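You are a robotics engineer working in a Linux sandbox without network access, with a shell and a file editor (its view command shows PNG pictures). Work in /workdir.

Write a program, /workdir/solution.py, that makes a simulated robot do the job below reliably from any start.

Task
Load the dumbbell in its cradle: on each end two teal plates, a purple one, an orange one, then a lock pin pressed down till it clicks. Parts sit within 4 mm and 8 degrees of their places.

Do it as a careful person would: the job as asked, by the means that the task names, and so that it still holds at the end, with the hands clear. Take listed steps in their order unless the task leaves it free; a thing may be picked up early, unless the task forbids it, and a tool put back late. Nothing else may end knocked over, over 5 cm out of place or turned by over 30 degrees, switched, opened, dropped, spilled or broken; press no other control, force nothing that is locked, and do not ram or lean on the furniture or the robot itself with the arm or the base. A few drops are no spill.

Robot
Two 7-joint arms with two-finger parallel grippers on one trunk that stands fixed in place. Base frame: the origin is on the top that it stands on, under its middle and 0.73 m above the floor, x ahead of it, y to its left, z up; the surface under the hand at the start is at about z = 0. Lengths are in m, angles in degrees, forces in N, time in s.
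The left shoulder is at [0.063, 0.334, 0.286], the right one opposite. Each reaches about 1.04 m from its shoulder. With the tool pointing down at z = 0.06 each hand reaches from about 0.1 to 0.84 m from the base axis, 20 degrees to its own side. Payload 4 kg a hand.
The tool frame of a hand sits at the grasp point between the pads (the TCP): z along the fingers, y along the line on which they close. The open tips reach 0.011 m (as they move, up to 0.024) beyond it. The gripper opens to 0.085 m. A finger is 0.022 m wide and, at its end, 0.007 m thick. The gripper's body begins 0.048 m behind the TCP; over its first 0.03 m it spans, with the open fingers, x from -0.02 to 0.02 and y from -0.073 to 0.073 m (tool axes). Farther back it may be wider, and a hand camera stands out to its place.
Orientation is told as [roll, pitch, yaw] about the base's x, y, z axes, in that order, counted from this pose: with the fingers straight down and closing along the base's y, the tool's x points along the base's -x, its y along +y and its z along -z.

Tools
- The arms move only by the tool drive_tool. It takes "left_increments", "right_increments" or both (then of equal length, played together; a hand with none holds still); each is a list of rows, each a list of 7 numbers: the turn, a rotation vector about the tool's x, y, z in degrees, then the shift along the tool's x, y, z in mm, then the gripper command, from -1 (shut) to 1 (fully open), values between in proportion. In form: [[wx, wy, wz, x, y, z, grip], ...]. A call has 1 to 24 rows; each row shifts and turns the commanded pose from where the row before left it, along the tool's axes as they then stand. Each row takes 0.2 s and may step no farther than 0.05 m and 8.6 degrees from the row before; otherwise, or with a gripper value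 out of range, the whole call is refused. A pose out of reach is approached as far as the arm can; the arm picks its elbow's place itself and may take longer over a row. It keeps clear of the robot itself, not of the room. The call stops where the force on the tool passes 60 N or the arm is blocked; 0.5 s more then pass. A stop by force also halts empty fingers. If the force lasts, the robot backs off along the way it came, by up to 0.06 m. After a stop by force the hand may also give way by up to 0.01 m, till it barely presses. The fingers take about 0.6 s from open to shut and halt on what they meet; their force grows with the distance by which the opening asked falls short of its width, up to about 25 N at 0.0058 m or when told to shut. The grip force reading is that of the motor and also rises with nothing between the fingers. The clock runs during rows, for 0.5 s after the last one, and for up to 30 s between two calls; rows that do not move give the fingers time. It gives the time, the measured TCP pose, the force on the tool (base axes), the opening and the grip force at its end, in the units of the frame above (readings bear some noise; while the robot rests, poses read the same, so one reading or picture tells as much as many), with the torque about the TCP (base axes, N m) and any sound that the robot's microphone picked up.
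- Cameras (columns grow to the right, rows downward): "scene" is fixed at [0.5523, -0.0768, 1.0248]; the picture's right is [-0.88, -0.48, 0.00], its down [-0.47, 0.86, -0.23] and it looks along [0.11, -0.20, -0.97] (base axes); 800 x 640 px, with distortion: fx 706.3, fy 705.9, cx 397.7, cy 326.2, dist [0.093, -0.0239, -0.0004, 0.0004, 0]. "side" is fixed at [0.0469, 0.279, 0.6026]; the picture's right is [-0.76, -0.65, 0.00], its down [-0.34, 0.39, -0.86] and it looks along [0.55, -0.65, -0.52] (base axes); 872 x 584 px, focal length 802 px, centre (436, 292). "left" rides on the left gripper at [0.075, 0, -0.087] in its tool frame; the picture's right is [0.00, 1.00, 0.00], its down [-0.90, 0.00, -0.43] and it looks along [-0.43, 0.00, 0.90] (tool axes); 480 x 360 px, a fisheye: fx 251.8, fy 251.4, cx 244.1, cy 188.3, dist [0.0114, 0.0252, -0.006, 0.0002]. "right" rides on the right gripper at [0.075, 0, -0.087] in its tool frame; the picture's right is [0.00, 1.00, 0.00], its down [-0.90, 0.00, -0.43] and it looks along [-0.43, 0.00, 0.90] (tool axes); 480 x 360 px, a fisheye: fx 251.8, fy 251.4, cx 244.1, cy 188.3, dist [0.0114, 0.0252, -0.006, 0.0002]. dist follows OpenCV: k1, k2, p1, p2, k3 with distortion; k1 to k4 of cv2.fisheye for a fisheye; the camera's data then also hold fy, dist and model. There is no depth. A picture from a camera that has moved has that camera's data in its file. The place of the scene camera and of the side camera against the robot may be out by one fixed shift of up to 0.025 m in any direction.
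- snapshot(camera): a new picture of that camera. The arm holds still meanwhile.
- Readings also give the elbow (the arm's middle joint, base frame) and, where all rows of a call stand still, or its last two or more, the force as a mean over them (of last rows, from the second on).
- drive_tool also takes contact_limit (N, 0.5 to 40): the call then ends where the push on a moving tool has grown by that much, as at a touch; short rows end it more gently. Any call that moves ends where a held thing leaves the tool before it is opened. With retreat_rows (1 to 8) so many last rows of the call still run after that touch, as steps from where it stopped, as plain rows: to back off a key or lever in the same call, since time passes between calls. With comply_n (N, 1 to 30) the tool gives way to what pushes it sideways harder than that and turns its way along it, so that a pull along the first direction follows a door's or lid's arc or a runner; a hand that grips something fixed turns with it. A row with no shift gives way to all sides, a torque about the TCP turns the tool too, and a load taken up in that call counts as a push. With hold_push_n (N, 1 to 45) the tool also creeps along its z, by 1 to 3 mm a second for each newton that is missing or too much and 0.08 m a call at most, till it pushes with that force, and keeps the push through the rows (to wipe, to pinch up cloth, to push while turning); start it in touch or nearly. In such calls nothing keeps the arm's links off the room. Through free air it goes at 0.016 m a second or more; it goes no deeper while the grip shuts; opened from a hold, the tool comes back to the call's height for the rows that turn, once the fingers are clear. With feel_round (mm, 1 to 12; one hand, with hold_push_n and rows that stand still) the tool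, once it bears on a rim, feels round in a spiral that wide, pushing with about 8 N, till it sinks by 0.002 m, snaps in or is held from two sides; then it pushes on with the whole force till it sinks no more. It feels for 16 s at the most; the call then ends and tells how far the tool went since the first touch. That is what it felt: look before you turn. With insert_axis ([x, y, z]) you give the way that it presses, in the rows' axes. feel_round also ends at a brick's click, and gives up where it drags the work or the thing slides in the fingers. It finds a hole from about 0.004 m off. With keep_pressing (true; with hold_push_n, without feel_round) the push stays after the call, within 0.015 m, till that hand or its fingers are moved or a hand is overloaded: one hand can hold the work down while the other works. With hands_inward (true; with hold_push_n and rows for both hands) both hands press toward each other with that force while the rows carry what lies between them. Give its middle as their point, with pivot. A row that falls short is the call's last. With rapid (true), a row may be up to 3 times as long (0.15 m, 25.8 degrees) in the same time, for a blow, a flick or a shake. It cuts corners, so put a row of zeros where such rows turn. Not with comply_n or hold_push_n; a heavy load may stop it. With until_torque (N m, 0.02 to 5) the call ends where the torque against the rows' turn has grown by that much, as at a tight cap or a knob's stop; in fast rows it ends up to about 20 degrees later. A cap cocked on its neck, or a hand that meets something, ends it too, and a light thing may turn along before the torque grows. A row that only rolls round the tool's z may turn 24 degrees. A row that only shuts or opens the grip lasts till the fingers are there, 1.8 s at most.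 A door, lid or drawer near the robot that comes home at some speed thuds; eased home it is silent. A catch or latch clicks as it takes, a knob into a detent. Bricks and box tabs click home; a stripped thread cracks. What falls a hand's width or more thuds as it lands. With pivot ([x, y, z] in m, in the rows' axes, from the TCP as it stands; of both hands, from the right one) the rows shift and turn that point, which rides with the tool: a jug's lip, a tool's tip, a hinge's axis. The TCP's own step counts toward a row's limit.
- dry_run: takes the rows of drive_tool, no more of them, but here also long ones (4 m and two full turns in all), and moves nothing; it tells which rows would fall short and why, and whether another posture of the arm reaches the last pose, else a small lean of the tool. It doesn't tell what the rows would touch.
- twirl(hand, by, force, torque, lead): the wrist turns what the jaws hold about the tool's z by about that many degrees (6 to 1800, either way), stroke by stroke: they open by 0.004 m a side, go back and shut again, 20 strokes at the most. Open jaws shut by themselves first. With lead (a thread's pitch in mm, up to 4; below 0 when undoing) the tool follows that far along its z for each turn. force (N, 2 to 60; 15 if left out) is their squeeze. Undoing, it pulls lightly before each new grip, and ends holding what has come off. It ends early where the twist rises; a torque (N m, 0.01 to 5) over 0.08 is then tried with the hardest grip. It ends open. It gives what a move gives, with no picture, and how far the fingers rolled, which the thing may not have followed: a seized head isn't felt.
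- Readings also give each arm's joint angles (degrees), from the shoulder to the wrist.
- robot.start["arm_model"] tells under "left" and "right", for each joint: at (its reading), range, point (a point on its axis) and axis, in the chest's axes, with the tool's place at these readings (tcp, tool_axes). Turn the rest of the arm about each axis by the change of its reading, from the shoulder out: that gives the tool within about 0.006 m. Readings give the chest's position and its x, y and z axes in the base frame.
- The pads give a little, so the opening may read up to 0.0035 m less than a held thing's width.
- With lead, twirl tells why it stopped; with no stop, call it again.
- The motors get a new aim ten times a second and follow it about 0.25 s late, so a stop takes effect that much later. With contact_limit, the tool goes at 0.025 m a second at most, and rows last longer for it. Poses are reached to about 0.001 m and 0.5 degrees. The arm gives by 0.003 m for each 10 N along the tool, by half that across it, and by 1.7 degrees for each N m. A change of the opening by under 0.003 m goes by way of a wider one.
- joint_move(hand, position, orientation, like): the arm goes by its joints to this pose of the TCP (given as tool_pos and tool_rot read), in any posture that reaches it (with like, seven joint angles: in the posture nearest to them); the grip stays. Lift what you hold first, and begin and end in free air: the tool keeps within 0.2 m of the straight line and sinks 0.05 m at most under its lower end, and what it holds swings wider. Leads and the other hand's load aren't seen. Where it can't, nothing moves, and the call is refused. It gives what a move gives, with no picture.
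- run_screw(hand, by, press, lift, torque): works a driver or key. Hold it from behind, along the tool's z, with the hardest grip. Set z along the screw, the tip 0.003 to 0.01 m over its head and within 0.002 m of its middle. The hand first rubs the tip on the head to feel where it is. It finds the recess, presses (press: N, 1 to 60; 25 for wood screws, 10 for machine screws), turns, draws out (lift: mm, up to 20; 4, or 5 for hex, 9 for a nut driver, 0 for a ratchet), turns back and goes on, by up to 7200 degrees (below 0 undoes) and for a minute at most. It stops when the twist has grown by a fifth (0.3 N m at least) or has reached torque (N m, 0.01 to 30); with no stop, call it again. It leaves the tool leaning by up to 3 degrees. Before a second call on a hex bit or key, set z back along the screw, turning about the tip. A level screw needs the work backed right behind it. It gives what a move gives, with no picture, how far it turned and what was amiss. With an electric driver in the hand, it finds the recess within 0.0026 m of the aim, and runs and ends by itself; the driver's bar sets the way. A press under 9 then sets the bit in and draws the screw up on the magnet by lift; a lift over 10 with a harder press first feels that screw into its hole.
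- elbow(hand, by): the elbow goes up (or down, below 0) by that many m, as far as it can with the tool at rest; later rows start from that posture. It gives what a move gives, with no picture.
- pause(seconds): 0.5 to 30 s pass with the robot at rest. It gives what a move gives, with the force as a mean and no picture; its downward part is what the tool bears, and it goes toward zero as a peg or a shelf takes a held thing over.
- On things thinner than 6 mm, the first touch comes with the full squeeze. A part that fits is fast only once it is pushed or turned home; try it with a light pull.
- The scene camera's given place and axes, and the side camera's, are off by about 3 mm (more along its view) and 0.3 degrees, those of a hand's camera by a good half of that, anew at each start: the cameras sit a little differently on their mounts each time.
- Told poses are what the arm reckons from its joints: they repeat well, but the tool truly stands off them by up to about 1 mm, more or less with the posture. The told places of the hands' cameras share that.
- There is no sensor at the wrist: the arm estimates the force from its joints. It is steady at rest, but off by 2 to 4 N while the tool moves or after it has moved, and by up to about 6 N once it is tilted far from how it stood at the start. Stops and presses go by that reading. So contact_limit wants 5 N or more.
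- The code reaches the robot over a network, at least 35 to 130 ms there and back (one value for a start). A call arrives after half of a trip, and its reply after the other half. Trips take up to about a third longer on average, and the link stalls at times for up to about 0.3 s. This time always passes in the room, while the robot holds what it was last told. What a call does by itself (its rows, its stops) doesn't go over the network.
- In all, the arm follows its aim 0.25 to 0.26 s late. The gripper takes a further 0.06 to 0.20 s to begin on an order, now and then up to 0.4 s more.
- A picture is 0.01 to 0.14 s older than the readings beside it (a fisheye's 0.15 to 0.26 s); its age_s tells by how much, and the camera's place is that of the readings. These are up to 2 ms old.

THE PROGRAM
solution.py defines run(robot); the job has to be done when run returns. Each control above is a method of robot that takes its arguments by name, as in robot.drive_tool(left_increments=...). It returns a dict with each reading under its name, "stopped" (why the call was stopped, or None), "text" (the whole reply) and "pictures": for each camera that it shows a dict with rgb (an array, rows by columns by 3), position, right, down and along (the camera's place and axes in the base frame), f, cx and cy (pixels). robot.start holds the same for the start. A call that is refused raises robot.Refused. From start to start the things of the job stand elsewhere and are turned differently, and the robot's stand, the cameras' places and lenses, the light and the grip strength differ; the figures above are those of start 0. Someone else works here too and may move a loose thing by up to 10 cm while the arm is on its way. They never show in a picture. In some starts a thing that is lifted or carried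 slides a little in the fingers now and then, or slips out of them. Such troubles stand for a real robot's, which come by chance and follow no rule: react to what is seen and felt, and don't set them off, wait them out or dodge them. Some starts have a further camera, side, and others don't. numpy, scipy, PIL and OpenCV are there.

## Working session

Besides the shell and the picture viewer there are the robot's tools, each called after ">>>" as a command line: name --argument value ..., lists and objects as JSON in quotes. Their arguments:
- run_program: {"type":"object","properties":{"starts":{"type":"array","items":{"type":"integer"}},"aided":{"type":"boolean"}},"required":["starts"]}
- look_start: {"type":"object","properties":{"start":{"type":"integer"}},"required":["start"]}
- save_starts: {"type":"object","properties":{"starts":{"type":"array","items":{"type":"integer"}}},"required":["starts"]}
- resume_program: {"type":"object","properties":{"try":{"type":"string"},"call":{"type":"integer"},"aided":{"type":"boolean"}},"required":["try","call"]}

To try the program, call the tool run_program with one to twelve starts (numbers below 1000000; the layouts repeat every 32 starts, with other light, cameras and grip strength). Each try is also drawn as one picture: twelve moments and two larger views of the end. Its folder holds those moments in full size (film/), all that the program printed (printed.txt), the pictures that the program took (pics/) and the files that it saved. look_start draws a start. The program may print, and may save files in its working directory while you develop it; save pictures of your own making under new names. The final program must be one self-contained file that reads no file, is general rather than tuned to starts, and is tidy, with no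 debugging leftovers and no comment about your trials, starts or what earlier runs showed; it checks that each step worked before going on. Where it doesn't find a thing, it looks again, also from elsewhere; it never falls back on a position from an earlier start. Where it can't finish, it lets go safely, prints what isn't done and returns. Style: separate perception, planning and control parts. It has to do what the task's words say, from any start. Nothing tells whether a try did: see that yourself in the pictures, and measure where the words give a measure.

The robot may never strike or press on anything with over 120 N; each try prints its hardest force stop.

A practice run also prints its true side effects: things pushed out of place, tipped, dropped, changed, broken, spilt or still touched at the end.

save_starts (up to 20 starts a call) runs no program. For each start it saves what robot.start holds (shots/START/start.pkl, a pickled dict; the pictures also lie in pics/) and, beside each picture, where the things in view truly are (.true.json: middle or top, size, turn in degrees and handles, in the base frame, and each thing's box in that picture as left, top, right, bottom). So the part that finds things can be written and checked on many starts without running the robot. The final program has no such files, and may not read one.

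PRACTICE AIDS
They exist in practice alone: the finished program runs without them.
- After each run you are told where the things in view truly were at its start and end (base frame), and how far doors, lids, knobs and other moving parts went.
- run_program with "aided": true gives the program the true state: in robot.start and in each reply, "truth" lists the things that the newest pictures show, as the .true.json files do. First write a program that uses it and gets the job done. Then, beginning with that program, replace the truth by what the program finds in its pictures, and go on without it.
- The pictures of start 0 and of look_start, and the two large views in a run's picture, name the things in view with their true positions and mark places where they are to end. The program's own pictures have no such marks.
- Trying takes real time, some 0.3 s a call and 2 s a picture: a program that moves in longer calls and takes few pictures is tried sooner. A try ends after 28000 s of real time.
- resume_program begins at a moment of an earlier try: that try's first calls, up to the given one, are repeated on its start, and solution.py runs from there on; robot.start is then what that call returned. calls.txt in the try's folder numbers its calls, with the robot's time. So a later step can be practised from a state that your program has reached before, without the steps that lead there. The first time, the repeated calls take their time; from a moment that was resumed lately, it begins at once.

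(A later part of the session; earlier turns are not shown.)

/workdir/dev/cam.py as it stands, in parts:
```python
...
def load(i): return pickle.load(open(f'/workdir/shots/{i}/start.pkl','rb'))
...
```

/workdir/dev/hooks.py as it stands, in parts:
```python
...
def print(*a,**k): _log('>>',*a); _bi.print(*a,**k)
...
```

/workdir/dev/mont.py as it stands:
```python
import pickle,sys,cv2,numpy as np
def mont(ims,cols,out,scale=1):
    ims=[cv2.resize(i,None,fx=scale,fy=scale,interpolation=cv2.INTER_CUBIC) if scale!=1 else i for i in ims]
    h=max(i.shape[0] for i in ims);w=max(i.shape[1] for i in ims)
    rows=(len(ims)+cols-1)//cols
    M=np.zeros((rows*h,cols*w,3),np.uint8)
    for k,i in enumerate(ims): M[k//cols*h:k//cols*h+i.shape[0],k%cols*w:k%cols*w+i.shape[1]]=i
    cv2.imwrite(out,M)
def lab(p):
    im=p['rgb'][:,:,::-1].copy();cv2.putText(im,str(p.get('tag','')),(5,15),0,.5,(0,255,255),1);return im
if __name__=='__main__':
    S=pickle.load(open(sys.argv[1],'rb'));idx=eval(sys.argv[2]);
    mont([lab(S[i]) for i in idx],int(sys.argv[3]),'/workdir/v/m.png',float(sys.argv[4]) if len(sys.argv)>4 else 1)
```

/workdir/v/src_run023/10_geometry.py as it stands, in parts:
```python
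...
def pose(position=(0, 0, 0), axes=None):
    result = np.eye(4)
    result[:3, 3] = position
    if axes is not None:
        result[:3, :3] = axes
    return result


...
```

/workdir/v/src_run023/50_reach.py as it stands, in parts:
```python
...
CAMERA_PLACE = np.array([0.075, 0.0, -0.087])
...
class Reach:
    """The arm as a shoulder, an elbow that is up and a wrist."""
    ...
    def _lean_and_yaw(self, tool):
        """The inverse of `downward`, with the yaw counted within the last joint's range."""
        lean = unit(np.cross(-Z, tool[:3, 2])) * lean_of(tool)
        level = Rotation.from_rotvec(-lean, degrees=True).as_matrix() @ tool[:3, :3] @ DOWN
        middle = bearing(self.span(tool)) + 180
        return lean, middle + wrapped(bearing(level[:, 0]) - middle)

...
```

>>> run_program --starts '[224,225,226,227,228,229,230,231,232,233,234,235]' --aided false

```text
start 224: the program ran to its end; ended at 751 s after 433 calls; force stops 0; side effects: none; picture: runs/023_start224/film.png
truly, at the start (base frame, m): dumbbell bar middle [0.557, -0.306, 0.032], turned 178.0 degrees; large weight plate middle [0.317, -0.225, 0.054], turned -88.0 degrees; large weight plate middle [0.407, -0.222, 0.054], turned -88.0 degrees; medium weight plate middle [0.362, -0.224, 0.044], turned -88.0 degrees; small weight plate middle [0.272, -0.227, 0.037], turned -88.0 degrees; large weight plate middle [0.69, -0.207, 0.054], turned -94.0 degrees; large weight plate middle [0.825, -0.216, 0.054], turned -94.0 degrees; medium weight plate middle [0.735, -0.21, 0.044], turned -94.0 degrees; small weight plate middle [0.78, -0.213, 0.037], turned -94.0 degrees; lock pin middle [0.47, -0.407, 0.021], turned -102.0 degrees; lock pin middle [0.62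, -0.384, 0.021], turned -18.0 degrees; dumbbell leaflet middle [0.463, -0.589, 0.133], turned 169.0 degrees; bar rest middle [0.557, -0.306, 0.019], turned 178.0 degrees; plate rack middle [0.362, -0.224, 0.019], turned -178.0 degrees
truly, at the end (base frame, m): dumbbell bar middle [0.54, -0.415, 0.059], turned 180.0 degrees; large weight plate middle [0.468, -0.415, 0.058], turned -90.0 degrees; large weight plate middle [0.48, -0.415, 0.058], turned -90.0 degrees; medium weight plate middle [0.458, -0.415, 0.058], turned -90.0 degrees; small weight plate middle [0.449, -0.415, 0.058], turned -90.0 degrees; large weight plate middle [0.599, -0.415, 0.058], turned 90.0 degrees; large weight plate middle [0.611, -0.415, 0.058], turned -90.0 degrees; medium weight plate middle [0.622, -0.415, 0.058], turned -90.0 degrees; small weight plate middle [0.631, -0.415, 0.058], turned -90.0 degrees; lock pin middle [0.645, -0.415, 0.064], turned 127.0 degrees; lock pin middle [0.434, -0.415, 0.064], turned -21.0 degrees; plate rack middle [0.362, -0.224, 0.019], turned -178.0 degrees; dumbbell leaflet middle [0.463, -0.589, 0.133], turned 169.0 degrees; bar rest middle [0.557, -0.306, 0.019], turned 178.0 degrees
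Setback: the pin is not where it should be.
The dumbbell is loaded and locked.

start 225: the program ran to its end; ended at 570 s after 325 calls; force stops 0; side effects: none; picture: runs/023_start225/film.png
truly, at the start (base frame, m): dumbbell bar middle [0.482, -0.365, 0.032], turned 177.0 degrees; large weight plate middle [0.261, -0.264, 0.054], turned -89.0 degrees; large weight plate middle [0.351, -0.262, 0.054], turned -89.0 degrees; medium weight plate middle [0.306, -0.263, 0.044], turned -89.0 degrees; small weight plate middle [0.216, -0.265, 0.037], turned -89.0 degrees; large weight plate middle [0.667, -0.267, 0.054], turned -87.0 degrees; large weight plate middle [0.801, -0.26, 0.054], turned -87.0 degrees; medium weight plate middle [0.712, -0.265, 0.044], turned -87.0 degrees; small weight plate middle [0.756, -0.262, 0.037], turned -87.0 degrees; lock pin middle [0.476, -0.209, 0.021], turned -13.0 degrees; lock pin middle [0.596, -0.237, 0.021], turned 38.0 degrees; dumbbell leaflet middle [0.419, -0.76, 0.133], turned 180.0 degrees; bar rest middle [0.482, -0.365, 0.019], turned 177.0 degrees; plate rack middle [0.306, -0.263, 0.019], turned -179.0 degrees
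truly, at the end (base frame, m): dumbbell bar middle [0.539, -0.465, 0.059], turned 180.0 degrees; large weight plate middle [0.468, -0.465, 0.058], turned -90.0 degrees; large weight plate middle [0.48, -0.465, 0.058], turned -90.0 degrees; medium weight plate middle [0.457, -0.465, 0.058], turned -90.0 degrees; small weight plate middle [0.448, -0.465, 0.058], turned -90.0 degrees; large weight plate middle [0.599, -0.465, 0.058], turned -90.0 degrees; large weight plate middle [0.611, -0.465, 0.058], turned -90.0 degrees; medium weight plate middle [0.621, -0.465, 0.058], turned -90.0 degrees; small weight plate middle [0.63, -0.465, 0.058], turned -90.0 degrees; lock pin middle [0.434, -0.465, 0.064], turned -87.0 degrees; lock pin middle [0.645, -0.465, 0.064], turned -37.0 degrees; plate rack middle [0.306, -0.263, 0.019], turned -179.0 degrees; bar rest middle [0.482, -0.365, 0.019], turned 177.0 degrees
The dumbbell is loaded and locked.

start 226: the program ran to its end; ended at 568 s after 321 calls; force stops 0; side effects: none; picture: runs/023_start226/film.png
truly, at the start (base frame, m): dumbbell bar middle [0.548, -0.402, 0.031], turned 80.0 degrees; large weight plate middle [0.322, -0.262, 0.054], turned -95.0 degrees; large weight plate middle [0.411, -0.269, 0.054], turned -95.0 degrees; medium weight plate middle [0.367, -0.266, 0.044], turned -95.0 degrees; small weight plate middle [0.277, -0.258, 0.037], turned -95.0 degrees; large weight plate middle [0.672, -0.254, 0.054], turned -94.0 degrees; large weight plate middle [0.807, -0.262, 0.054], turned -94.0 degrees; medium weight plate middle [0.717, -0.257, 0.044], turned -94.0 degrees; small weight plate middle [0.762, -0.26, 0.037], turned -94.0 degrees; lock pin middle [0.439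, -0.366, 0.021], turned -5.0 degrees; lock pin middle [0.742, -0.334, 0.021], turned 12.0 degrees; dumbbell leaflet middle [0.455, -0.708, 0.133], turned -177.0 degrees; bar rest middle [0.54, -0.355, 0.019], turned -180.0 degrees; plate rack middle [0.367, -0.266, 0.019], turned 175.0 degrees
truly, at the end (base frame, m): dumbbell bar middle [0.54, -0.465, 0.059], turned 0.0 degrees; large weight plate middle [0.469, -0.465, 0.058], turned -90.0 degrees; large weight plate middle [0.481, -0.465, 0.058], turned -90.0 degrees; medium weight plate middle [0.458, -0.465, 0.058], turned -90.0 degrees; small weight plate middle [0.449, -0.465, 0.058], turned -90.0 degrees; large weight plate middle [0.6, -0.465, 0.058], turned -90.0 degrees; large weight plate middle [0.612, -0.465, 0.058], turned -90.0 degrees; medium weight plate middle [0.622, -0.465, 0.058], turned -90.0 degrees; small weight plate middle [0.631, -0.465, 0.058], turned -90.0 degrees; lock pin middle [0.646, -0.465, 0.064], turned -81.0 degrees; lock pin middle [0.435, -0.465, 0.065], turned -64.0 degrees; plate rack middle [0.367, -0.266, 0.019], turned 175.0 degrees; bar rest middle [0.54, -0.355, 0.019], turned 180.0 degrees
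The dumbbell is loaded and locked.

start 227: the program ran to its end; ended at 655 s after 372 calls; force stops 0; side effects: none; picture: runs/023_start227/film.png
truly, at the start (base frame, m): dumbbell bar middle [0.548, -0.33, 0.02], turned -176.0 degrees; large weight plate middle [0.275, -0.265, 0.054], turned -94.0 degrees; large weight plate middle [0.365, -0.271, 0.054], turned -94.0 degrees; medium weight plate middle [0.32, -0.268, 0.044], turned -94.0 degrees; small weight plate middle [0.23, -0.262, 0.037], turned -94.0 degrees; large weight plate middle [0.695, -0.252, 0.054], turned -82.0 degrees; large weight plate middle [0.829, -0.234, 0.054], turned -82.0 degrees; medium weight plate middle [0.739, -0.246, 0.044], turned -82.0 degrees; small weight plate middle [0.784, -0.24, 0.037], turned -82.0 degrees; lock pin middle [0.476, -0.214, 0.021], turned -107.0 degrees; lock pin middle [0.705, -0.334, 0.021], turned 54.0 degrees; dumbbell leaflet middle [0.419, -0.63, 0.133], turned -175.0 degrees; plate rack middle [0.32, -0.268, 0.019], turned 176.0 degrees; bar rest middle [0.537, -0.282, 0.019], turned -178.0 degrees
truly, at the end (base frame, m): dumbbell bar middle [0.54, -0.415, 0.059], turned 180.0 degrees; large weight plate middle [0.469, -0.415, 0.058], turned -90.0 degrees; large weight plate middle [0.48, -0.415, 0.058], turned -90.0 degrees; medium weight plate middle [0.458, -0.415, 0.058], turned -90.0 degrees; small weight plate middle [0.449, -0.415, 0.058], turned -90.0 degrees; large weight plate middle [0.6, -0.415, 0.058], turned -90.0 degrees; large weight plate middle [0.612, -0.415, 0.058], turned -90.0 degrees; medium weight plate middle [0.622, -0.415, 0.058], turned -90.0 degrees; small weight plate middle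 [0.631, -0.415, 0.058], turned -90.0 degrees; lock pin middle [0.646, -0.415, 0.064], turned 178.0 degrees; lock pin middle [0.435, -0.415, 0.064], turned -21.0 degrees; plate rack middle [0.319, -0.268, 0.019], turned 176.0 degrees; dumbbell leaflet middle [0.421, -0.641, 0.133], turned -176.0 degrees; bar rest middle [0.537, -0.281, 0.019], turned -178.0 degrees
The dumbbell is loaded and locked.

start 228: the program ran to its end; ended at 554 s after 307 calls; force stops 0; side effects: none; picture: runs/023_start228/film.png
truly, at the start (base frame, m): dumbbell bar middle [0.531, -0.326, 0.031], turned 85.0 degrees; large weight plate middle [0.297, -0.251, 0.054], turned -94.0 degrees; large weight plate middle [0.387, -0.257, 0.054], turned -94.0 degrees; medium weight plate middle [0.342, -0.254, 0.044], turned -94.0 degrees; small weight plate middle [0.252, -0.247, 0.037], turned -94.0 degrees; large weight plate middle [0.693, -0.281, 0.054], turned -101.0 degrees; large weight plate middle [0.825, -0.308, 0.054], turned -101.0 degrees; medium weight plate middle [0.737, -0.29, 0.044], turned -101.0 degrees; small weight plate middle [0.781, -0.299, 0.037], turned -101.0 degrees; lock pin middle [0.45, -0.157, 0.021], turned -130.0 degrees; lock pin middle [0.623, -0.18, 0.021], turned 176.0 degrees; dumbbell leaflet middle [0.436, -0.676, 0.133], turned -171.0 degrees; bar rest middle [0.54, -0.305, 0.019], turned 180.0 degrees; plate rack middle [0.342, -0.254, 0.019], turned 176.0 degrees
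truly, at the end (base frame, m): dumbbell bar middle [0.539, -0.415, 0.059], turned 0.0 degrees; large weight plate middle [0.468, -0.415, 0.058], turned -90.0 degrees; large weight plate middle [0.48, -0.415, 0.058], turned -90.0 degrees; medium weight plate middle [0.457, -0.415, 0.058], turned -90.0 degrees; small weight plate middle [0.448, -0.415, 0.058], turned -90.0 degrees; large weight plate middle [0.599, -0.415, 0.058], turned -90.0 degrees; large weight plate middle [0.611, -0.415, 0.058], turned -90.0 degrees; medium weight plate middle [0.621, -0.415, 0.058], turned -90.0 degrees; small weight plate middle [0.631, -0.415, 0.058], turned -90.0 degrees; lock pin middle [0.645, -0.415, 0.064], turned 139.0 degrees; lock pin middle [0.434, -0.415, 0.064], turned 101.0 degrees; plate rack middle [0.342, -0.254, 0.019], turned 176.0 degrees; bar rest middle [0.54, -0.305, 0.019], turned 180.0 degrees; dumbbell leaflet middle [0.436, -0.676, 0.133], turned -171.0 degrees
The dumbbell is loaded and locked.

start 229: the program ran to its end; ended at 599 s after 349 calls; force stops 0; side effects: none; picture: runs/023_start229/film.png
truly, at the start (base frame, m): dumbbell bar middle [0.715, -0.368, 0.021], turned -166.0 degrees; large weight plate middle [0.283, -0.267, 0.054], turned -84.0 degrees; large weight plate middle [0.373, -0.258, 0.054], turned -84.0 degrees; medium weight plate middle [0.328, -0.263, 0.044], turned -84.0 degrees; small weight plate middle [0.238, -0.272, 0.037], turned -84.0 degrees; large weight plate middle [0.658, -0.211, 0.054], turned -93.0 degrees; large weight plate middle [0.792, -0.218, 0.054], turned -93.0 degrees; medium weight plate middle [0.702, -0.213, 0.044], turned -93.0 degrees; small weight plate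 middle [0.747, -0.216, 0.037], turned -93.0 degrees; lock pin middle [0.427, -0.37, 0.021], turned 171.0 degrees; lock pin middle [0.619, -0.289, 0.021], turned -103.0 degrees; dumbbell leaflet middle [0.431, -0.653, 0.133], turned 179.0 degrees; bar rest middle [0.54, -0.305, 0.019], turned 180.0 degrees; plate rack middle [0.328, -0.263, 0.019], turned -174.0 degrees
truly, at the end (base frame, m): dumbbell bar middle [0.54, -0.415, 0.059], turned 180.0 degrees; large weight plate middle [0.469, -0.415, 0.058], turned -90.0 degrees; large weight plate middle [0.481, -0.415, 0.058], turned -90.0 degrees; medium weight plate middle [0.459, -0.415, 0.058], turned -90.0 degrees; small weight plate middle [0.449, -0.415, 0.058], turned -90.0 degrees; large weight plate middle [0.6, -0.415, 0.058], turned -90.0 degrees; large weight plate middle [0.612, -0.415, 0.058], turned -90.0 degrees; medium weight plate middle [0.622, -0.415, 0.058], turned -90.0 degrees; small weight plate middle [0.631, -0.415, 0.058], turned -90.0 degrees; lock pin middle [0.646, -0.415, 0.064], turned 83.0 degrees; lock pin middle [0.435, -0.415, 0.064], turned -133.0 degrees; plate rack middle [0.328, -0.263, 0.019], turned -174.0 degrees; dumbbell leaflet middle [0.431, -0.653, 0.133], turned 179.0 degrees; bar rest middle [0.54, -0.305, 0.019], turned 180.0 degrees
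The dumbbell is loaded and locked.

start 230: the program ran to its end; ended at 628 s after 343 calls; force stops 0; side effects: none; picture: runs/023_start230/film.png
truly, at the start (base frame, m): dumbbell bar middle [0.533, -0.398, 0.032], turned 179.0 degrees; large weight plate middle [0.295, -0.325, 0.054], turned -90.0 degrees; large weight plate middle [0.385, -0.325, 0.054], turned -90.0 degrees; medium weight plate middle [0.34, -0.325, 0.044], turned -90.0 degrees; small weight plate middle [0.25, -0.325, 0.037], turned -90.0 degrees; large weight plate middle [0.659, -0.314, 0.054], turned -87.0 degrees; large weight plate middle [0.794, -0.308, 0.054], turned -87.0 degrees; medium weight plate middle [0.704, -0.312, 0.044], turned -87.0 degrees; small weight plate middle [0.749, -0.31, 0.037], turned -87.0 degrees; lock pin middle [0.434, -0.268, 0.021], turned 7.0 degrees; lock pin middle [0.718, -0.487, 0.009], turned 177.0 degrees; bar rest middle [0.533, -0.398, 0.019], turned 179.0 degrees; plate rack middle [0.34, -0.325, 0.019], turned 180.0 degrees; dumbbell leaflet middle [0.515, -0.795, 0.133], turned -179.0 degrees; plate rack middle [0.704, -0.312, 0.019], turned -177.0 degrees
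truly, at the end (base frame, m): dumbbell bar middle [0.54, -0.515, 0.059], turned -180.0 degrees; large weight plate middle [0.469, -0.515, 0.058], turned 90.0 degrees; large weight plate middle [0.48, -0.515, 0.058], turned 90.0 degrees; medium weight plate middle [0.458, -0.515, 0.058], turned 90.0 degrees; small weight plate middle [0.449, -0.515, 0.058], turned 90.0 degrees; large weight plate middle [0.6, -0.515, 0.058], turned -90.0 degrees; large weight plate middle [0.611, -0.515, 0.058], turned -90.0 degrees; medium weight plate middle [0.622, -0.515, 0.058], turned -90.0 degrees; small weight plate middle [0.631, -0.515, 0.058], turned -90.0 degrees; lock pin middle [0.435, -0.515, 0.065], turned -68.0 degrees; lock pin middle [0.646, -0.515, 0.064], turned -43.0 degrees; plate rack middle [0.34, -0.325, 0.019], turned -180.0 degrees; bar rest middle [0.533, -0.399, 0.019], turned 179.0 degrees
The dumbbell is loaded and locked.

start 231: the program ran to its end; ended at 666 s after 375 calls; force stops 0; side effects: none; picture: runs/023_start231/film.png
truly, at the start (base frame, m): dumbbell bar middle [0.721, -0.365, 0.02], turned -32.0 degrees; large weight plate middle [0.271, -0.3, 0.054], turned -81.0 degrees; large weight plate middle [0.36, -0.285, 0.054], turned -81.0 degrees; medium weight plate middle [0.316, -0.293, 0.044], turned -81.0 degrees; small weight plate middle [0.227, -0.307, 0.037], turned -81.0 degrees; large weight plate middle [0.695, -0.225, 0.054], turned -90.0 degrees; large weight plate middle [0.83, -0.225, 0.054], turned -90.0 degrees; medium weight plate middle [0.74, -0.225, 0.044], turned -90.0 degrees; small weight plate middle [0.785, -0.225, 0.037], turned -90.0 degrees; lock pin middle [0.437, -0.279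, 0.021], turned 178.0 degrees; lock pin middle [0.623, -0.155, 0.021], turned -150.0 degrees; dumbbell leaflet middle [0.486, -0.642, 0.133], turned -170.0 degrees; bar rest middle [0.54, -0.305, 0.019], turned 180.0 degrees; plate rack middle [0.316, -0.293, 0.019], turned -171.0 degrees; plate rack middle [0.74, -0.225, 0.019], turned 180.0 degrees
truly, at the end (base frame, m): dumbbell bar middle [0.54, -0.415, 0.059], turned 0.0 degrees; large weight plate middle [0.468, -0.415, 0.058], turned -89.0 degrees; large weight plate middle [0.48, -0.415, 0.058], turned -89.0 degrees; medium weight plate middle [0.457, -0.415, 0.058], turned -90.0 degrees; small weight plate middle [0.448, -0.415, 0.058], turned 91.0 degrees; large weight plate middle [0.6, -0.415, 0.058], turned -90.0 degrees; large weight plate middle [0.611, -0.415, 0.058], turned 90.0 degrees; medium weight plate middle [0.622, -0.415, 0.058], turned -90.0 degrees; small weight plate middle [0.631, -0.415, 0.058], turned -90.0 degrees; lock pin middle [0.645, -0.415, 0.064], turned 163.0 degrees; lock pin middle [0.434, -0.415, 0.064], turned 135.0 degrees; plate rack middle [0.316, -0.293, 0.019], turned -171.0 degrees; bar rest middle [0.54, -0.305, 0.019], turned 180.0 degrees; dumbbell leaflet middle [0.486, -0.642, 0.133], turned -170.0 degrees
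Setback: the bar is not where it should be.
The dumbbell is loaded and locked.

start 232: the program ran to its end; ended at 699 s after 402 calls; force stops 0; side effects: none; picture: runs/023_start232/film.png
truly, at the start (base frame, m): dumbbell bar middle [0.64, -0.305, 0.032], turned 180.0 degrees; large weight plate middle [0.438, -0.193, 0.054], turned -90.0 degrees; large weight plate middle [0.528, -0.194, 0.054], turned -90.0 degrees; medium weight plate middle [0.483, -0.194, 0.044], turned -90.0 degrees; small weight plate middle [0.393, -0.193, 0.037], turned -90.0 degrees; large weight plate middle [0.718, -0.219, 0.054], turned -93.0 degrees; large weight plate middle [0.853, -0.227, 0.054], turned -93.0 degrees; medium weight plate middle [0.763, -0.222, 0.044], turned -93.0 degrees; small weight plate middle [0.808, -0.224, 0.037], turned -93.0 degrees; lock pin middle [0.531, -0.361, 0.021], turned -98.0 degrees; lock pin middle [0.64, -0.251, 0.021], turned -1.0 degrees; dumbbell leaflet middle [0.581, -0.619, 0.133], turned 163.0 degrees; plate rack middle [0.483, -0.193, 0.019], turned 180.0 degrees; bar rest middle [0.64, -0.305, 0.019], turned 180.0 degrees
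truly, at the end (base frame, m): dumbbell bar middle [0.638, -0.415, 0.059], turned 180.0 degrees; large weight plate middle [0.567, -0.415, 0.058], turned -90.0 degrees; large weight plate middle [0.578, -0.415, 0.058], turned -90.0 degrees; medium weight plate middle [0.556, -0.415, 0.058], turned -90.0 degrees; small weight plate middle [0.547, -0.415, 0.058], turned 90.0 degrees; large weight plate middle [0.698, -0.415, 0.058], turned -90.0 degrees; large weight plate middle [0.709, -0.415, 0.058], turned -90.0 degrees; medium weight plate middle [0.72, -0.415, 0.058], turned -90.0 degrees; small weight plate middle [0.729, -0.415, 0.058], turned -90.0 degrees; lock pin middle [0.744, -0.415, 0.064], turned -172.0 degrees; lock pin middle [0.533, -0.415, 0.065], turned -31.0 degrees; plate rack middle [0.483, -0.193, 0.019], turned 180.0 degrees
Setback: the right arm was stopped: stopped in row 8 (right hand): the held thing left the tool; the commanded pose is now the measured one.
The dumbbell is loaded and locked.

start 233: the program ran to its end; ended at 609 s after 347 calls; force stops 0; side effects: none; picture: runs/023_start233/film.png
truly, at the start (base frame, m): dumbbell bar middle [0.504, -0.373, 0.032], turned -173.0 degrees; large weight plate middle [0.288, -0.249, 0.054], turned -91.0 degrees; large weight plate middle [0.378, -0.25, 0.054], turned -91.0 degrees; medium weight plate middle [0.333, -0.249, 0.044], turned -91.0 degrees; small weight plate middle [0.243, -0.248, 0.037], turned -91.0 degrees; large weight plate middle [0.65, -0.275, 0.054], turned -91.0 degrees; large weight plate middle [0.785, -0.276, 0.054], turned -91.0 degrees; medium weight plate middle [0.695, -0.275, 0.044], turned -91.0 degrees; small weight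 plate middle [0.74, -0.276, 0.037], turned -91.0 degrees; lock pin middle [0.416, -0.276, 0.019], turned -110.0 degrees; lock pin middle [0.744, -0.203, 0.021], turned 143.0 degrees; dumbbell leaflet middle [0.517, -0.736, 0.133], turned 172.0 degrees; plate rack middle [0.333, -0.249, 0.019], turned 179.0 degrees; bar rest middle [0.504, -0.373, 0.019], turned -173.0 degrees
truly, at the end (base frame, m): dumbbell bar middle [0.541, -0.465, 0.059], turned 180.0 degrees; large weight plate middle [0.469, -0.465, 0.058], turned -90.0 degrees; large weight plate middle [0.481, -0.465, 0.058], turned -90.0 degrees; medium weight plate middle [0.459, -0.465, 0.058], turned -90.0 degrees; small weight plate middle [0.45, -0.465, 0.058], turned -90.0 degrees; large weight plate middle [0.6, -0.465, 0.058], turned -90.0 degrees; large weight plate middle [0.612, -0.465, 0.058], turned -90.0 degrees; medium weight plate middle [0.623, -0.465, 0.058], turned -90.0 degrees; small weight plate middle [0.632, -0.465, 0.058], turned -89.0 degrees; lock pin middle [0.646, -0.465, 0.064], turned 127.0 degrees; lock pin middle [0.435, -0.465, 0.064], turned 98.0 degrees; plate rack middle [0.333, -0.249, 0.019], turned 179.0 degrees; bar rest middle [0.504, -0.373, 0.019], turned -173.0 degrees
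The dumbbell is loaded and locked.

start 234: the program ran to its end; ended at 713 s after 371 calls; force stops 0; side effects: none; picture: runs/023_start234/film.png
truly, at the start (base frame, m): dumbbell bar middle [0.538, -0.314, 0.032], turned 178.0 degrees; large weight plate middle [0.331, -0.207, 0.054], turned -91.0 degrees; large weight plate middle [0.421, -0.209, 0.054], turned -91.0 degrees; medium weight plate middle [0.376, -0.208, 0.044], turned -91.0 degrees; small weight plate middle [0.286, -0.207, 0.037], turned -91.0 degrees; large weight plate middle [0.695, -0.239, 0.054], turned -90.0 degrees; large weight plate middle [0.83, -0.238, 0.054], turned -90.0 degrees; medium weight plate middle [0.74, -0.239, 0.044], turned -90.0 degrees; small weight plate middle [0.785, -0.239, 0.037], turned -90.0 degrees; lock pin middle [0.44, -0.378, 0.021], turned 112.0 degrees; lock pin middle [0.724, -0.166, 0.021], turned 71.0 degrees; dumbbell leaflet middle [0.492, -0.655, 0.133], turned 173.0 degrees; bar rest middle [0.538, -0.314, 0.019], turned 178.0 degrees; plate rack middle [0.376, -0.208, 0.019], turned 179.0 degrees; plate rack middle [0.74, -0.239, 0.019], turned -180.0 degrees
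truly, at the end (base frame, m): dumbbell bar middle [0.539, -0.415, 0.059], turned 180.0 degrees; large weight plate middle [0.468, -0.415, 0.058], turned -90.0 degrees; large weight plate middle [0.479, -0.415, 0.058], turned -90.0 degrees; medium weight plate middle [0.457, -0.415, 0.058], turned -90.0 degrees; small weight plate middle [0.448, -0.415, 0.058], turned -90.0 degrees; large weight plate middle [0.599, -0.415, 0.058], turned -90.0 degrees; large weight plate middle [0.61, -0.415, 0.058], turned -90.0 degrees; medium weight plate middle [0.621, -0.415, 0.058], turned -90.0 degrees; small weight plate middle [0.631, -0.415, 0.058], turned -90.0 degrees; lock pin middle [0.644, -0.415, 0.064], turned 133.0 degrees; lock pin middle [0.433, -0.415, 0.064], turned 173.0 degrees; plate rack middle [0.375, -0.208, 0.019], turned 179.0 degrees; bar rest middle [0.538, -0.316, 0.019], turned 178.0 degrees; dumbbell leaflet middle [0.492, -0.655, 0.133], turned 173.0 degrees
The dumbbell is loaded and locked.

start 235: the program ran to its end; ended at 649 s after 377 calls; force stops 0; side effects: none; picture: runs/023_start235/film.png
truly, at the start (base frame, m): dumbbell bar middle [0.574, -0.353, 0.032], turned 177.0 degrees; large weight plate middle [0.328, -0.251, 0.054], turned -99.0 degrees; large weight plate middle [0.417, -0.266, 0.054], turned -99.0 degrees; medium weight plate middle [0.373, -0.259, 0.044], turned -99.0 degrees; small weight plate middle [0.284, -0.244, 0.037], turned -99.0 degrees; large weight plate middle [0.713, -0.249, 0.054], turned -95.0 degrees; large weight plate middle [0.848, -0.262, 0.054], turned -95.0 degrees; medium weight plate middle [0.758, -0.253, 0.044], turned -95.0 degrees; small weight plate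 middle [0.803, -0.257, 0.037], turned -95.0 degrees; lock pin middle [0.528, -0.258, 0.021], turned 99.0 degrees; lock pin middle [0.722, -0.426, 0.021], turned 75.0 degrees; bar rest middle [0.574, -0.353, 0.019], turned 177.0 degrees; dumbbell leaflet middle [0.53, -0.741, 0.133], turned -173.0 degrees; plate rack middle [0.373, -0.259, 0.019], turned 171.0 degrees
truly, at the end (base frame, m): dumbbell bar middle [0.591, -0.465, 0.059], turned -180.0 degrees; large weight plate middle [0.519, -0.465, 0.058], turned -90.0 degrees; large weight plate middle [0.531, -0.465, 0.058], turned -90.0 degrees; medium weight plate middle [0.508, -0.465, 0.058], turned -90.0 degrees; small weight plate middle [0.499, -0.465, 0.058], turned -90.0 degrees; large weight plate middle [0.65, -0.465, 0.058], turned -90.0 degrees; large weight plate middle [0.662, -0.465, 0.058], turned -90.0 degrees; medium weight plate middle [0.673, -0.465, 0.058], turned -90.0 degrees; small weight plate middle [0.682, -0.465, 0.058], turned -90.0 degrees; lock pin middle [0.485, -0.465, 0.064], turned 24.0 degrees; lock pin middle [0.696, -0.465, 0.064], turned -15.0 degrees; plate rack middle [0.372, -0.259, 0.019], turned 171.0 degrees; bar rest middle [0.574, -0.353, 0.019], turned 177.0 degrees
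The dumbbell is loaded and locked.
```

View /workdir/runs/023_start227/film.png

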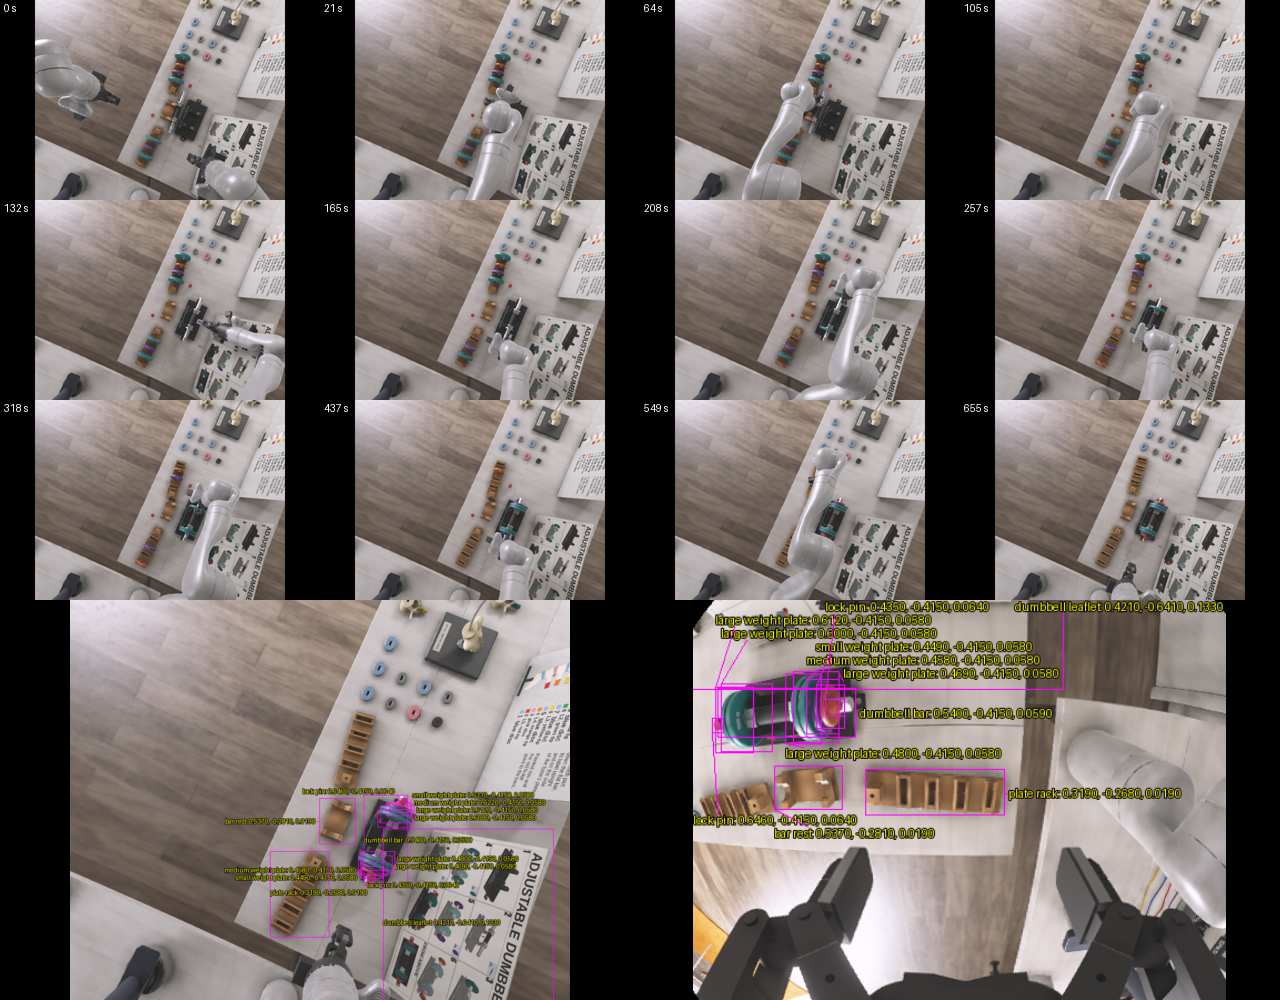

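```bash
cd /workdir; ls runs/023_start227 runs/023_start227/film; ls runs/023_start227/pics | wc -l; head -c 1500 runs/023_start227/calls.txt; cat runs/023_start227/printed.txt
```

```text
runs/023_start227:
calls.txt
film
film.png
pics
printed.txt
solution.py

runs/023_start227/film:
00_0s.png
01_21s.png
02_64s.png
03_105s.png
04_132s.png
05_165s.png
06_208s.png
07_257s.png
08_318s.png
09_437s.png
10_549s.png
11_655s.png
164
1 2.7 s drive_tool
2 3.5 s drive_tool
3 7.5 s joint_move
4 8.2 s drive_tool
5 8.3 s snapshot
6 10.6 s drive_tool
7 12.6 s drive_tool
8 12.6 s snapshot
9 15.6 s drive_tool
10 17.1 s drive_tool
11 17.2 s snapshot
12 21.1 s drive_tool
13 22.4 s drive_tool
14 22.5 s snapshot
15 23.3 s drive_tool
16 26.6 s drive_tool
17 28.6 s elbow
18 29.9 s drive_tool
19 30.0 s snapshot
20 30.8 s drive_tool
21 32.6 s drive_tool
22 33.9 s drive_tool
23 34.0 s snapshot
24 35.6 s drive_tool
25 36.9 s drive_tool
26 37.0 s snapshot
27 56.3 s drive_tool
28 58.1 s drive_tool
29 58.1 s snapshot
30 58.9 s drive_tool
31 64.3 s drive_tool
32 65.6 s drive_tool
33 67.0 s drive_tool
34 67.0 s snapshot
35 71.0 s drive_tool
36 72.3 s drive_tool
37 72.4 s snapshot
38 76.0 s drive_tool
39 78.2 s drive_tool
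40 81.0 s drive_tool
41 81.0 s snapshot
42 83.2 s drive_tool
43 85.0 s drive_tool
44 86.4 s drive_tool
45 86.6 s snapshot
46 88.2 s drive_tool
47 91.2 s drive_tool
48 92.2 s drive_tool
49 94.2 s drive_tool
50 95.1 s drive_tool
51 98.5 s drive_tool
52 99.9 s drive_tool
53 99.9 s snapshot
54 105.3 s drive_tool
55 106.1 s drive_tool
56 107.4 s drive_tool
57 107.5 s snapshot
58 111.6 s drive_tool
59 113.1 s drive_tool
60 113.2 s snapshot
61 116.8 s drive_tool
62 118.5 s drive_tool
63 120.2 s drive_tool
64 120.3 s snapshot
65 123.5 s drive_tool
66 124.8 s drive_tool
67 124.9 s snapshot
68 126.5 s drive_tool
69 129.5 s drive_tool
70 130.5 s drive_tool
71 132.4 s drive_tool
72 133.4 s drive_tool
73 137.2 s drive_tool
The dumbbell is loaded and locked.
```

```bash
cd /workdir; cat > /tmp/f.py <<'EOF'
import cv2,glob,numpy as np
fs=sorted(glob.glob('/workdir/runs/023_start227/film/*.png'))
ims=[cv2.imread(f) for f in fs]
print(ims[0].shape)
H,W=ims[0].shape[:2]
crop=lambda im: im[int(H*.45):,int(W*.55):]
sel=[2,3,4,5]
out=np.hstack([cv2.resize(crop(ims[i]),None,fx=1.0,fy=1.0) for i in sel])
cv2.imwrite('/workdir/v/a.png',out)
# shift of the leaflet's far corner region relative to first frame
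reg=(slice(int(H*.58),int(H*.72)),slice(int(W*.86),int(W*.99)))
g=lambda im: cv2.cvtColor(im[reg],cv2.COLOR_BGR2GRAY).astype(np.float32)
for f,im in zip(fs,ims): print(f[-12:],np.round(cv2.phaseCorrelate(g(ims[0]),g(im))[0],1))
EOF
python3 /tmp/f.py
```

```text
(400, 640, 3)
lm/00_0s.png [-0.  0.]
m/01_21s.png [0. 0.]
m/02_64s.png [0. 0.]
/03_105s.png [0. 0.]
/04_132s.png [-0.1 -0.1]
/05_165s.png [-0.  0.]
/06_208s.png [-0.  0.]
/07_257s.png [0. 0.]
/08_318s.png [-0.  0.]
/09_437s.png [-0.  0.]
/10_549s.png [-0.  0.]
/11_655s.png [-0. -0.]
```

View /workdir/v/a.png

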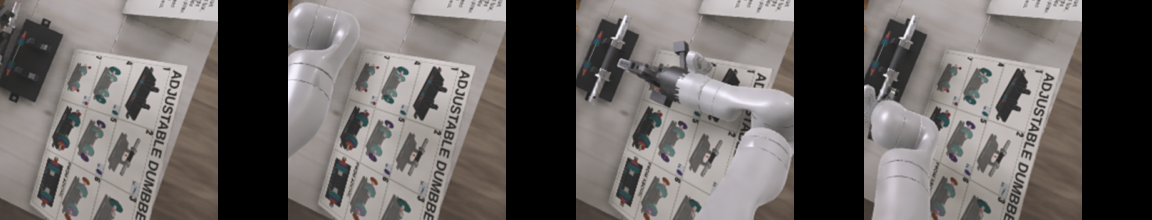

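```bash
cd /workdir; sed -n 54,80p runs/023_start227/calls.txt | tr '\n' ';'; ls runs/023_start227/pics | head -50 | tr '\n' ' '; cat runs/023_start227/pics/$(ls runs/023_start227/pics | grep json | sed -n 12p); python3 - <<'EOF'
import json,glob
for f in glob.glob('/workdir/shots/3/pics/*scene*.true.json'):
    d=json.load(open(f))
    for t in (d if isinstance(d,list) else d.get('things',d)):
        if 'leaflet' in str(t): print(t)
EOF
grep -n "def true_foot" -A12 dev/lib.py
```

```text
54 105.3 s drive_tool;55 106.1 s drive_tool;56 107.4 s drive_tool;57 107.5 s snapshot;58 111.6 s drive_tool;59 113.1 s drive_tool;60 113.2 s snapshot;61 116.8 s drive_tool;62 118.5 s drive_tool;63 120.2 s drive_tool;64 120.3 s snapshot;65 123.5 s drive_tool;66 124.8 s drive_tool;67 124.9 s snapshot;68 126.5 s drive_tool;69 129.5 s drive_tool;70 130.5 s drive_tool;71 132.4 s drive_tool;72 133.4 s drive_tool;73 137.2 s drive_tool;74 138.6 s drive_tool;75 138.6 s snapshot;76 139.4 s drive_tool;77 144.9 s drive_tool;78 145.6 s drive_tool;79 147.0 s drive_tool;80 147.0 s snapshot;000_left.json 000_left.png 000_right.json 000_right.png 000_scene.json 000_scene.png 000_side.json 000_side.png 006_scene.json 006_scene.png 009_right.json 009_right.png 013_right.json 013_right.png 017_right.json 017_right.png 023_right.json 023_right.png 028_right.json 028_right.png 031_right.json 031_right.png 035_right.json 035_right.png 041_right.json 041_right.png 045_right.json 045_right.png 050_right.json 050_right.png 055_right.json 055_right.png 065_right.json 065_right.png 070_right.json 070_right.png 074_right.json 074_right.png 079_right.json 079_right.png 083_right.json 083_right.png 092_right.json 092_right.png 099_right.json 099_right.png 102_right.json 102_right.png 107_right.json 107_right.png {"position":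 [0.5586, -0.4846, 0.1763], "right": [-0.9971, -0.0753, 0.004], "down": [-0.0507, 0.7091, 0.7033], "along": [-0.0558, 0.7011, -0.7108], "f": 251.8, "cx": 244.1, "cy": 188.3, "fy": 251.4, "dist": [0.0114, 0.0252, -0.006, 0.0002], "model": "fisheye", "age_s": 0.249}{'name': 'dumbbell leaflet', 'centre': [0.419, -0.63, 0.133], 'size': [0.42, 0.193, 0.265], 'yaw': -175.0, 'tilt': 0, 'foot_top_z': [0.0, 0.265], 'box': [435, 20, 815, 297]}
63:def true_foot(s,sc):
64-    c=sc.one('cradle').frame;L=[x for x in truth(s%32) if 'leaflet' in x['name']][0]
65-    F=inverse(c)@pose(L['centre'],turn(Z,L['yaw']));F=F if F[0,0]>0 else turned(F,Z,180)
66-    F=F@pose([0,L['size'][1]/2+.005,-F[2,3]]);sc.leaflet_foot=F@pose([-F[0,3]/F[0,0],0,0])
```

```bash
cd /workdir; cat dev/hooks.py; ls dev; python3 - <<'EOF'
exec(open('/workdir/dev/lib.py').read())
st=load(0)
for h in ('right',):
    m=st['arm_model'][h]
    for k,v in m.items(): print(k,np.round(v,3).tolist())
for n in (50,55,65,70,74,79,83,92):
    d=json.load(open('/workdir/runs/023_start227/pics/%03d_right.json'%n))
    C=np.column_stack([d['right'],d['down'],d['along']])
    own=np.column_stack([[0,1,0],[-.9,0,-.43],[-.43,0,.9]])
    Rt=Rotation.from_matrix(C@np.linalg.inv(own)).as_matrix()
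    T=pose(np.array(d['position'])-Rt@CAMERA_PLACE,Rt)
    l,y=Reach(st,'right')._lean_and_yaw(T)
    print(n,T[:3,3].round(3),l.round(0),round(y),'wrist',(T[:3,3]-.31*T[:3,2]).round(3))
EOF
```

```text
# ---- dev hooks ----
import pickle as _pk, time as _tm, builtins as _bi, traceback as _tb
_SHOTS=[]; _LOG=[]; _NOTES=[]
def _log(*a):
    _LOG.append(' '.join(str(x) for x in a))
    try:
        with open('log.txt','a') as f: f.write(_LOG[-1]+'\n')
    except Exception: pass
def print(*a,**k): _log('>>',*a); _bi.print(*a,**k)
class _Spy:
    def __init__(s,r):
        s._r=r; s.start=r.start; s.Refused=r.Refused; s.state=r.start; s.n=0
        if 'arm_model' not in r.start: s.start['arm_model']=_pk.load(open('/workdir/shots/0/start.pkl','rb'))['arm_model']
    def __getattr__(s,name):
        f=getattr(s._r,name)
        def g(**k):
            r=f(**k); s.n+=1
            if name=='snapshot':
                p=dict(r['pictures'][k['camera']]);p['cam']=k['camera'];p['tag']='%d:%d'%(len(_SHOTS),s.n)
                p['state']={a:b for a,b in s.state.items() if a not in('pictures','arm_model')};p['truth']=r.get('truth')
                _SHOTS.append(p); _log('  [%d] shot %d %s'%(s.n,len(_SHOTS)-1,k['camera']))
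            elif name!='dry_run':
                s.state=r; h='left' if 'left_increments' in k or k.get('hand')=='left' else 'right'
                o={a:b for a,b in k.items() if 'incr' not in a}
                known=('time_s','left','right','chest')
                extra=[l for l in r['text'].split('\n') if not l.startswith(known)]
                more={a:b for a,b in r.items() if not a.startswith(known+('stopped','text','pictures','truth'))}
                _log('  [%d] %s'%(s.n,name[:5]),len(k.get(h+'_increments',[])),o or '','t',r['time_s'],np.round(np.array(r[h+'_tool_pos'])*1e3,1).tolist(),r[h+'_tool_rot'],'F',r[h+'_wrist_force'],'gap',round(r[h+'_finger_gap']*1e3,1),r[h+'_finger_force'],'q',[round(q) for q in r[h+'_joint angles']],*extra,more or '')
            return r
        return g
import os as _os
if _os.path.exists('/workdir/dev/trace.py'): exec(open('/workdir/dev/trace.py').read())
_run=run
def run(robot):
    t=_tm.time()
    try: _run(_Spy(robot))
    except Exception:
        _log(_tb.format_exc()); _bi.print(_tb.format_exc()[-500:])
    finally:
        _pk.dump(_SHOTS,open('shots.pkl','wb')); _pk.dump(_NOTES,open('notes.pkl','wb')); print('real %.0f s, cpu %.0f s'%(_tm.time()-t,_tm.process_time()))
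build.py
cam.py
drops.py
e1.py
e2.py
e3.py
e4.py
e_lib.py
e_views.py
ed.py
hooks.py
lg.sh
lib.py
mk_pins.py
mk_truth.py
mont.py
t_bar.py
t_cal.py
t_drop.py
t_f2.py
t_find.py
t_grip.py
t_held.py
t_hole.py
t_hover.py
t_leaf.py
t_low.py
t_pin.py
t_pins.py
t_plan.py
t_prof.py
t_q.py
t_rec.py
t_roll.py
t_roll2.py
t_search.py
t_shaft.py
t_shape.py
t_stuck.py
t_survey.py
t_v.py
tools_a.py
trace.py
v1.py
v10.py
v11.py
v2.py
v3.py
v4.py
v5.py
v6.py
v7.py
v8.py
v9.py
x_base.py
x_drop.py
x_flat.py
at [10.32, 12.06, 44.52, 92.96, -8.64, 78.44, -144.71]
range [[-175.0, 175.0], [-126.0, 126.0], [-175.0, 175.0], [2.0, 145.0], [-175.0, 175.0], [-117.0, 117.0], [-175.0, 175.0]]
point [[0.06, -0.33, -0.128], [0.061, -0.335, 0.0], [0.105, -0.334, 0.206], [0.152, -0.321, 0.411], [0.322, -0.433, 0.368], [0.407, -0.493, 0.347], [0.408, -0.493, 0.18]]
axis [[0.0, 0.0, 1.0], [-0.179, 0.984, 0.0], [-0.206, -0.037, -0.978], [0.547, 0.824, -0.146], [-0.8, 0.566, 0.199], [0.578, 0.816, 0.001], [-0.001, 0.0, 1.0]]Traceback (most recent call last):
  File "<stdin>", line 5, in <module>
    return _wrapfunc(a, 'round', decimals=decimals, out=out)
    return _wrapit(obj, method, *args, **kwds)
    result = getattr(arr, method)(*args, **kwds)
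numpy._core._exceptions._UFuncOutputCastingError: Cannot cast ufunc 'multiply' output from dtype('float64') to dtype('bool') with casting rule 'same_kind'
```

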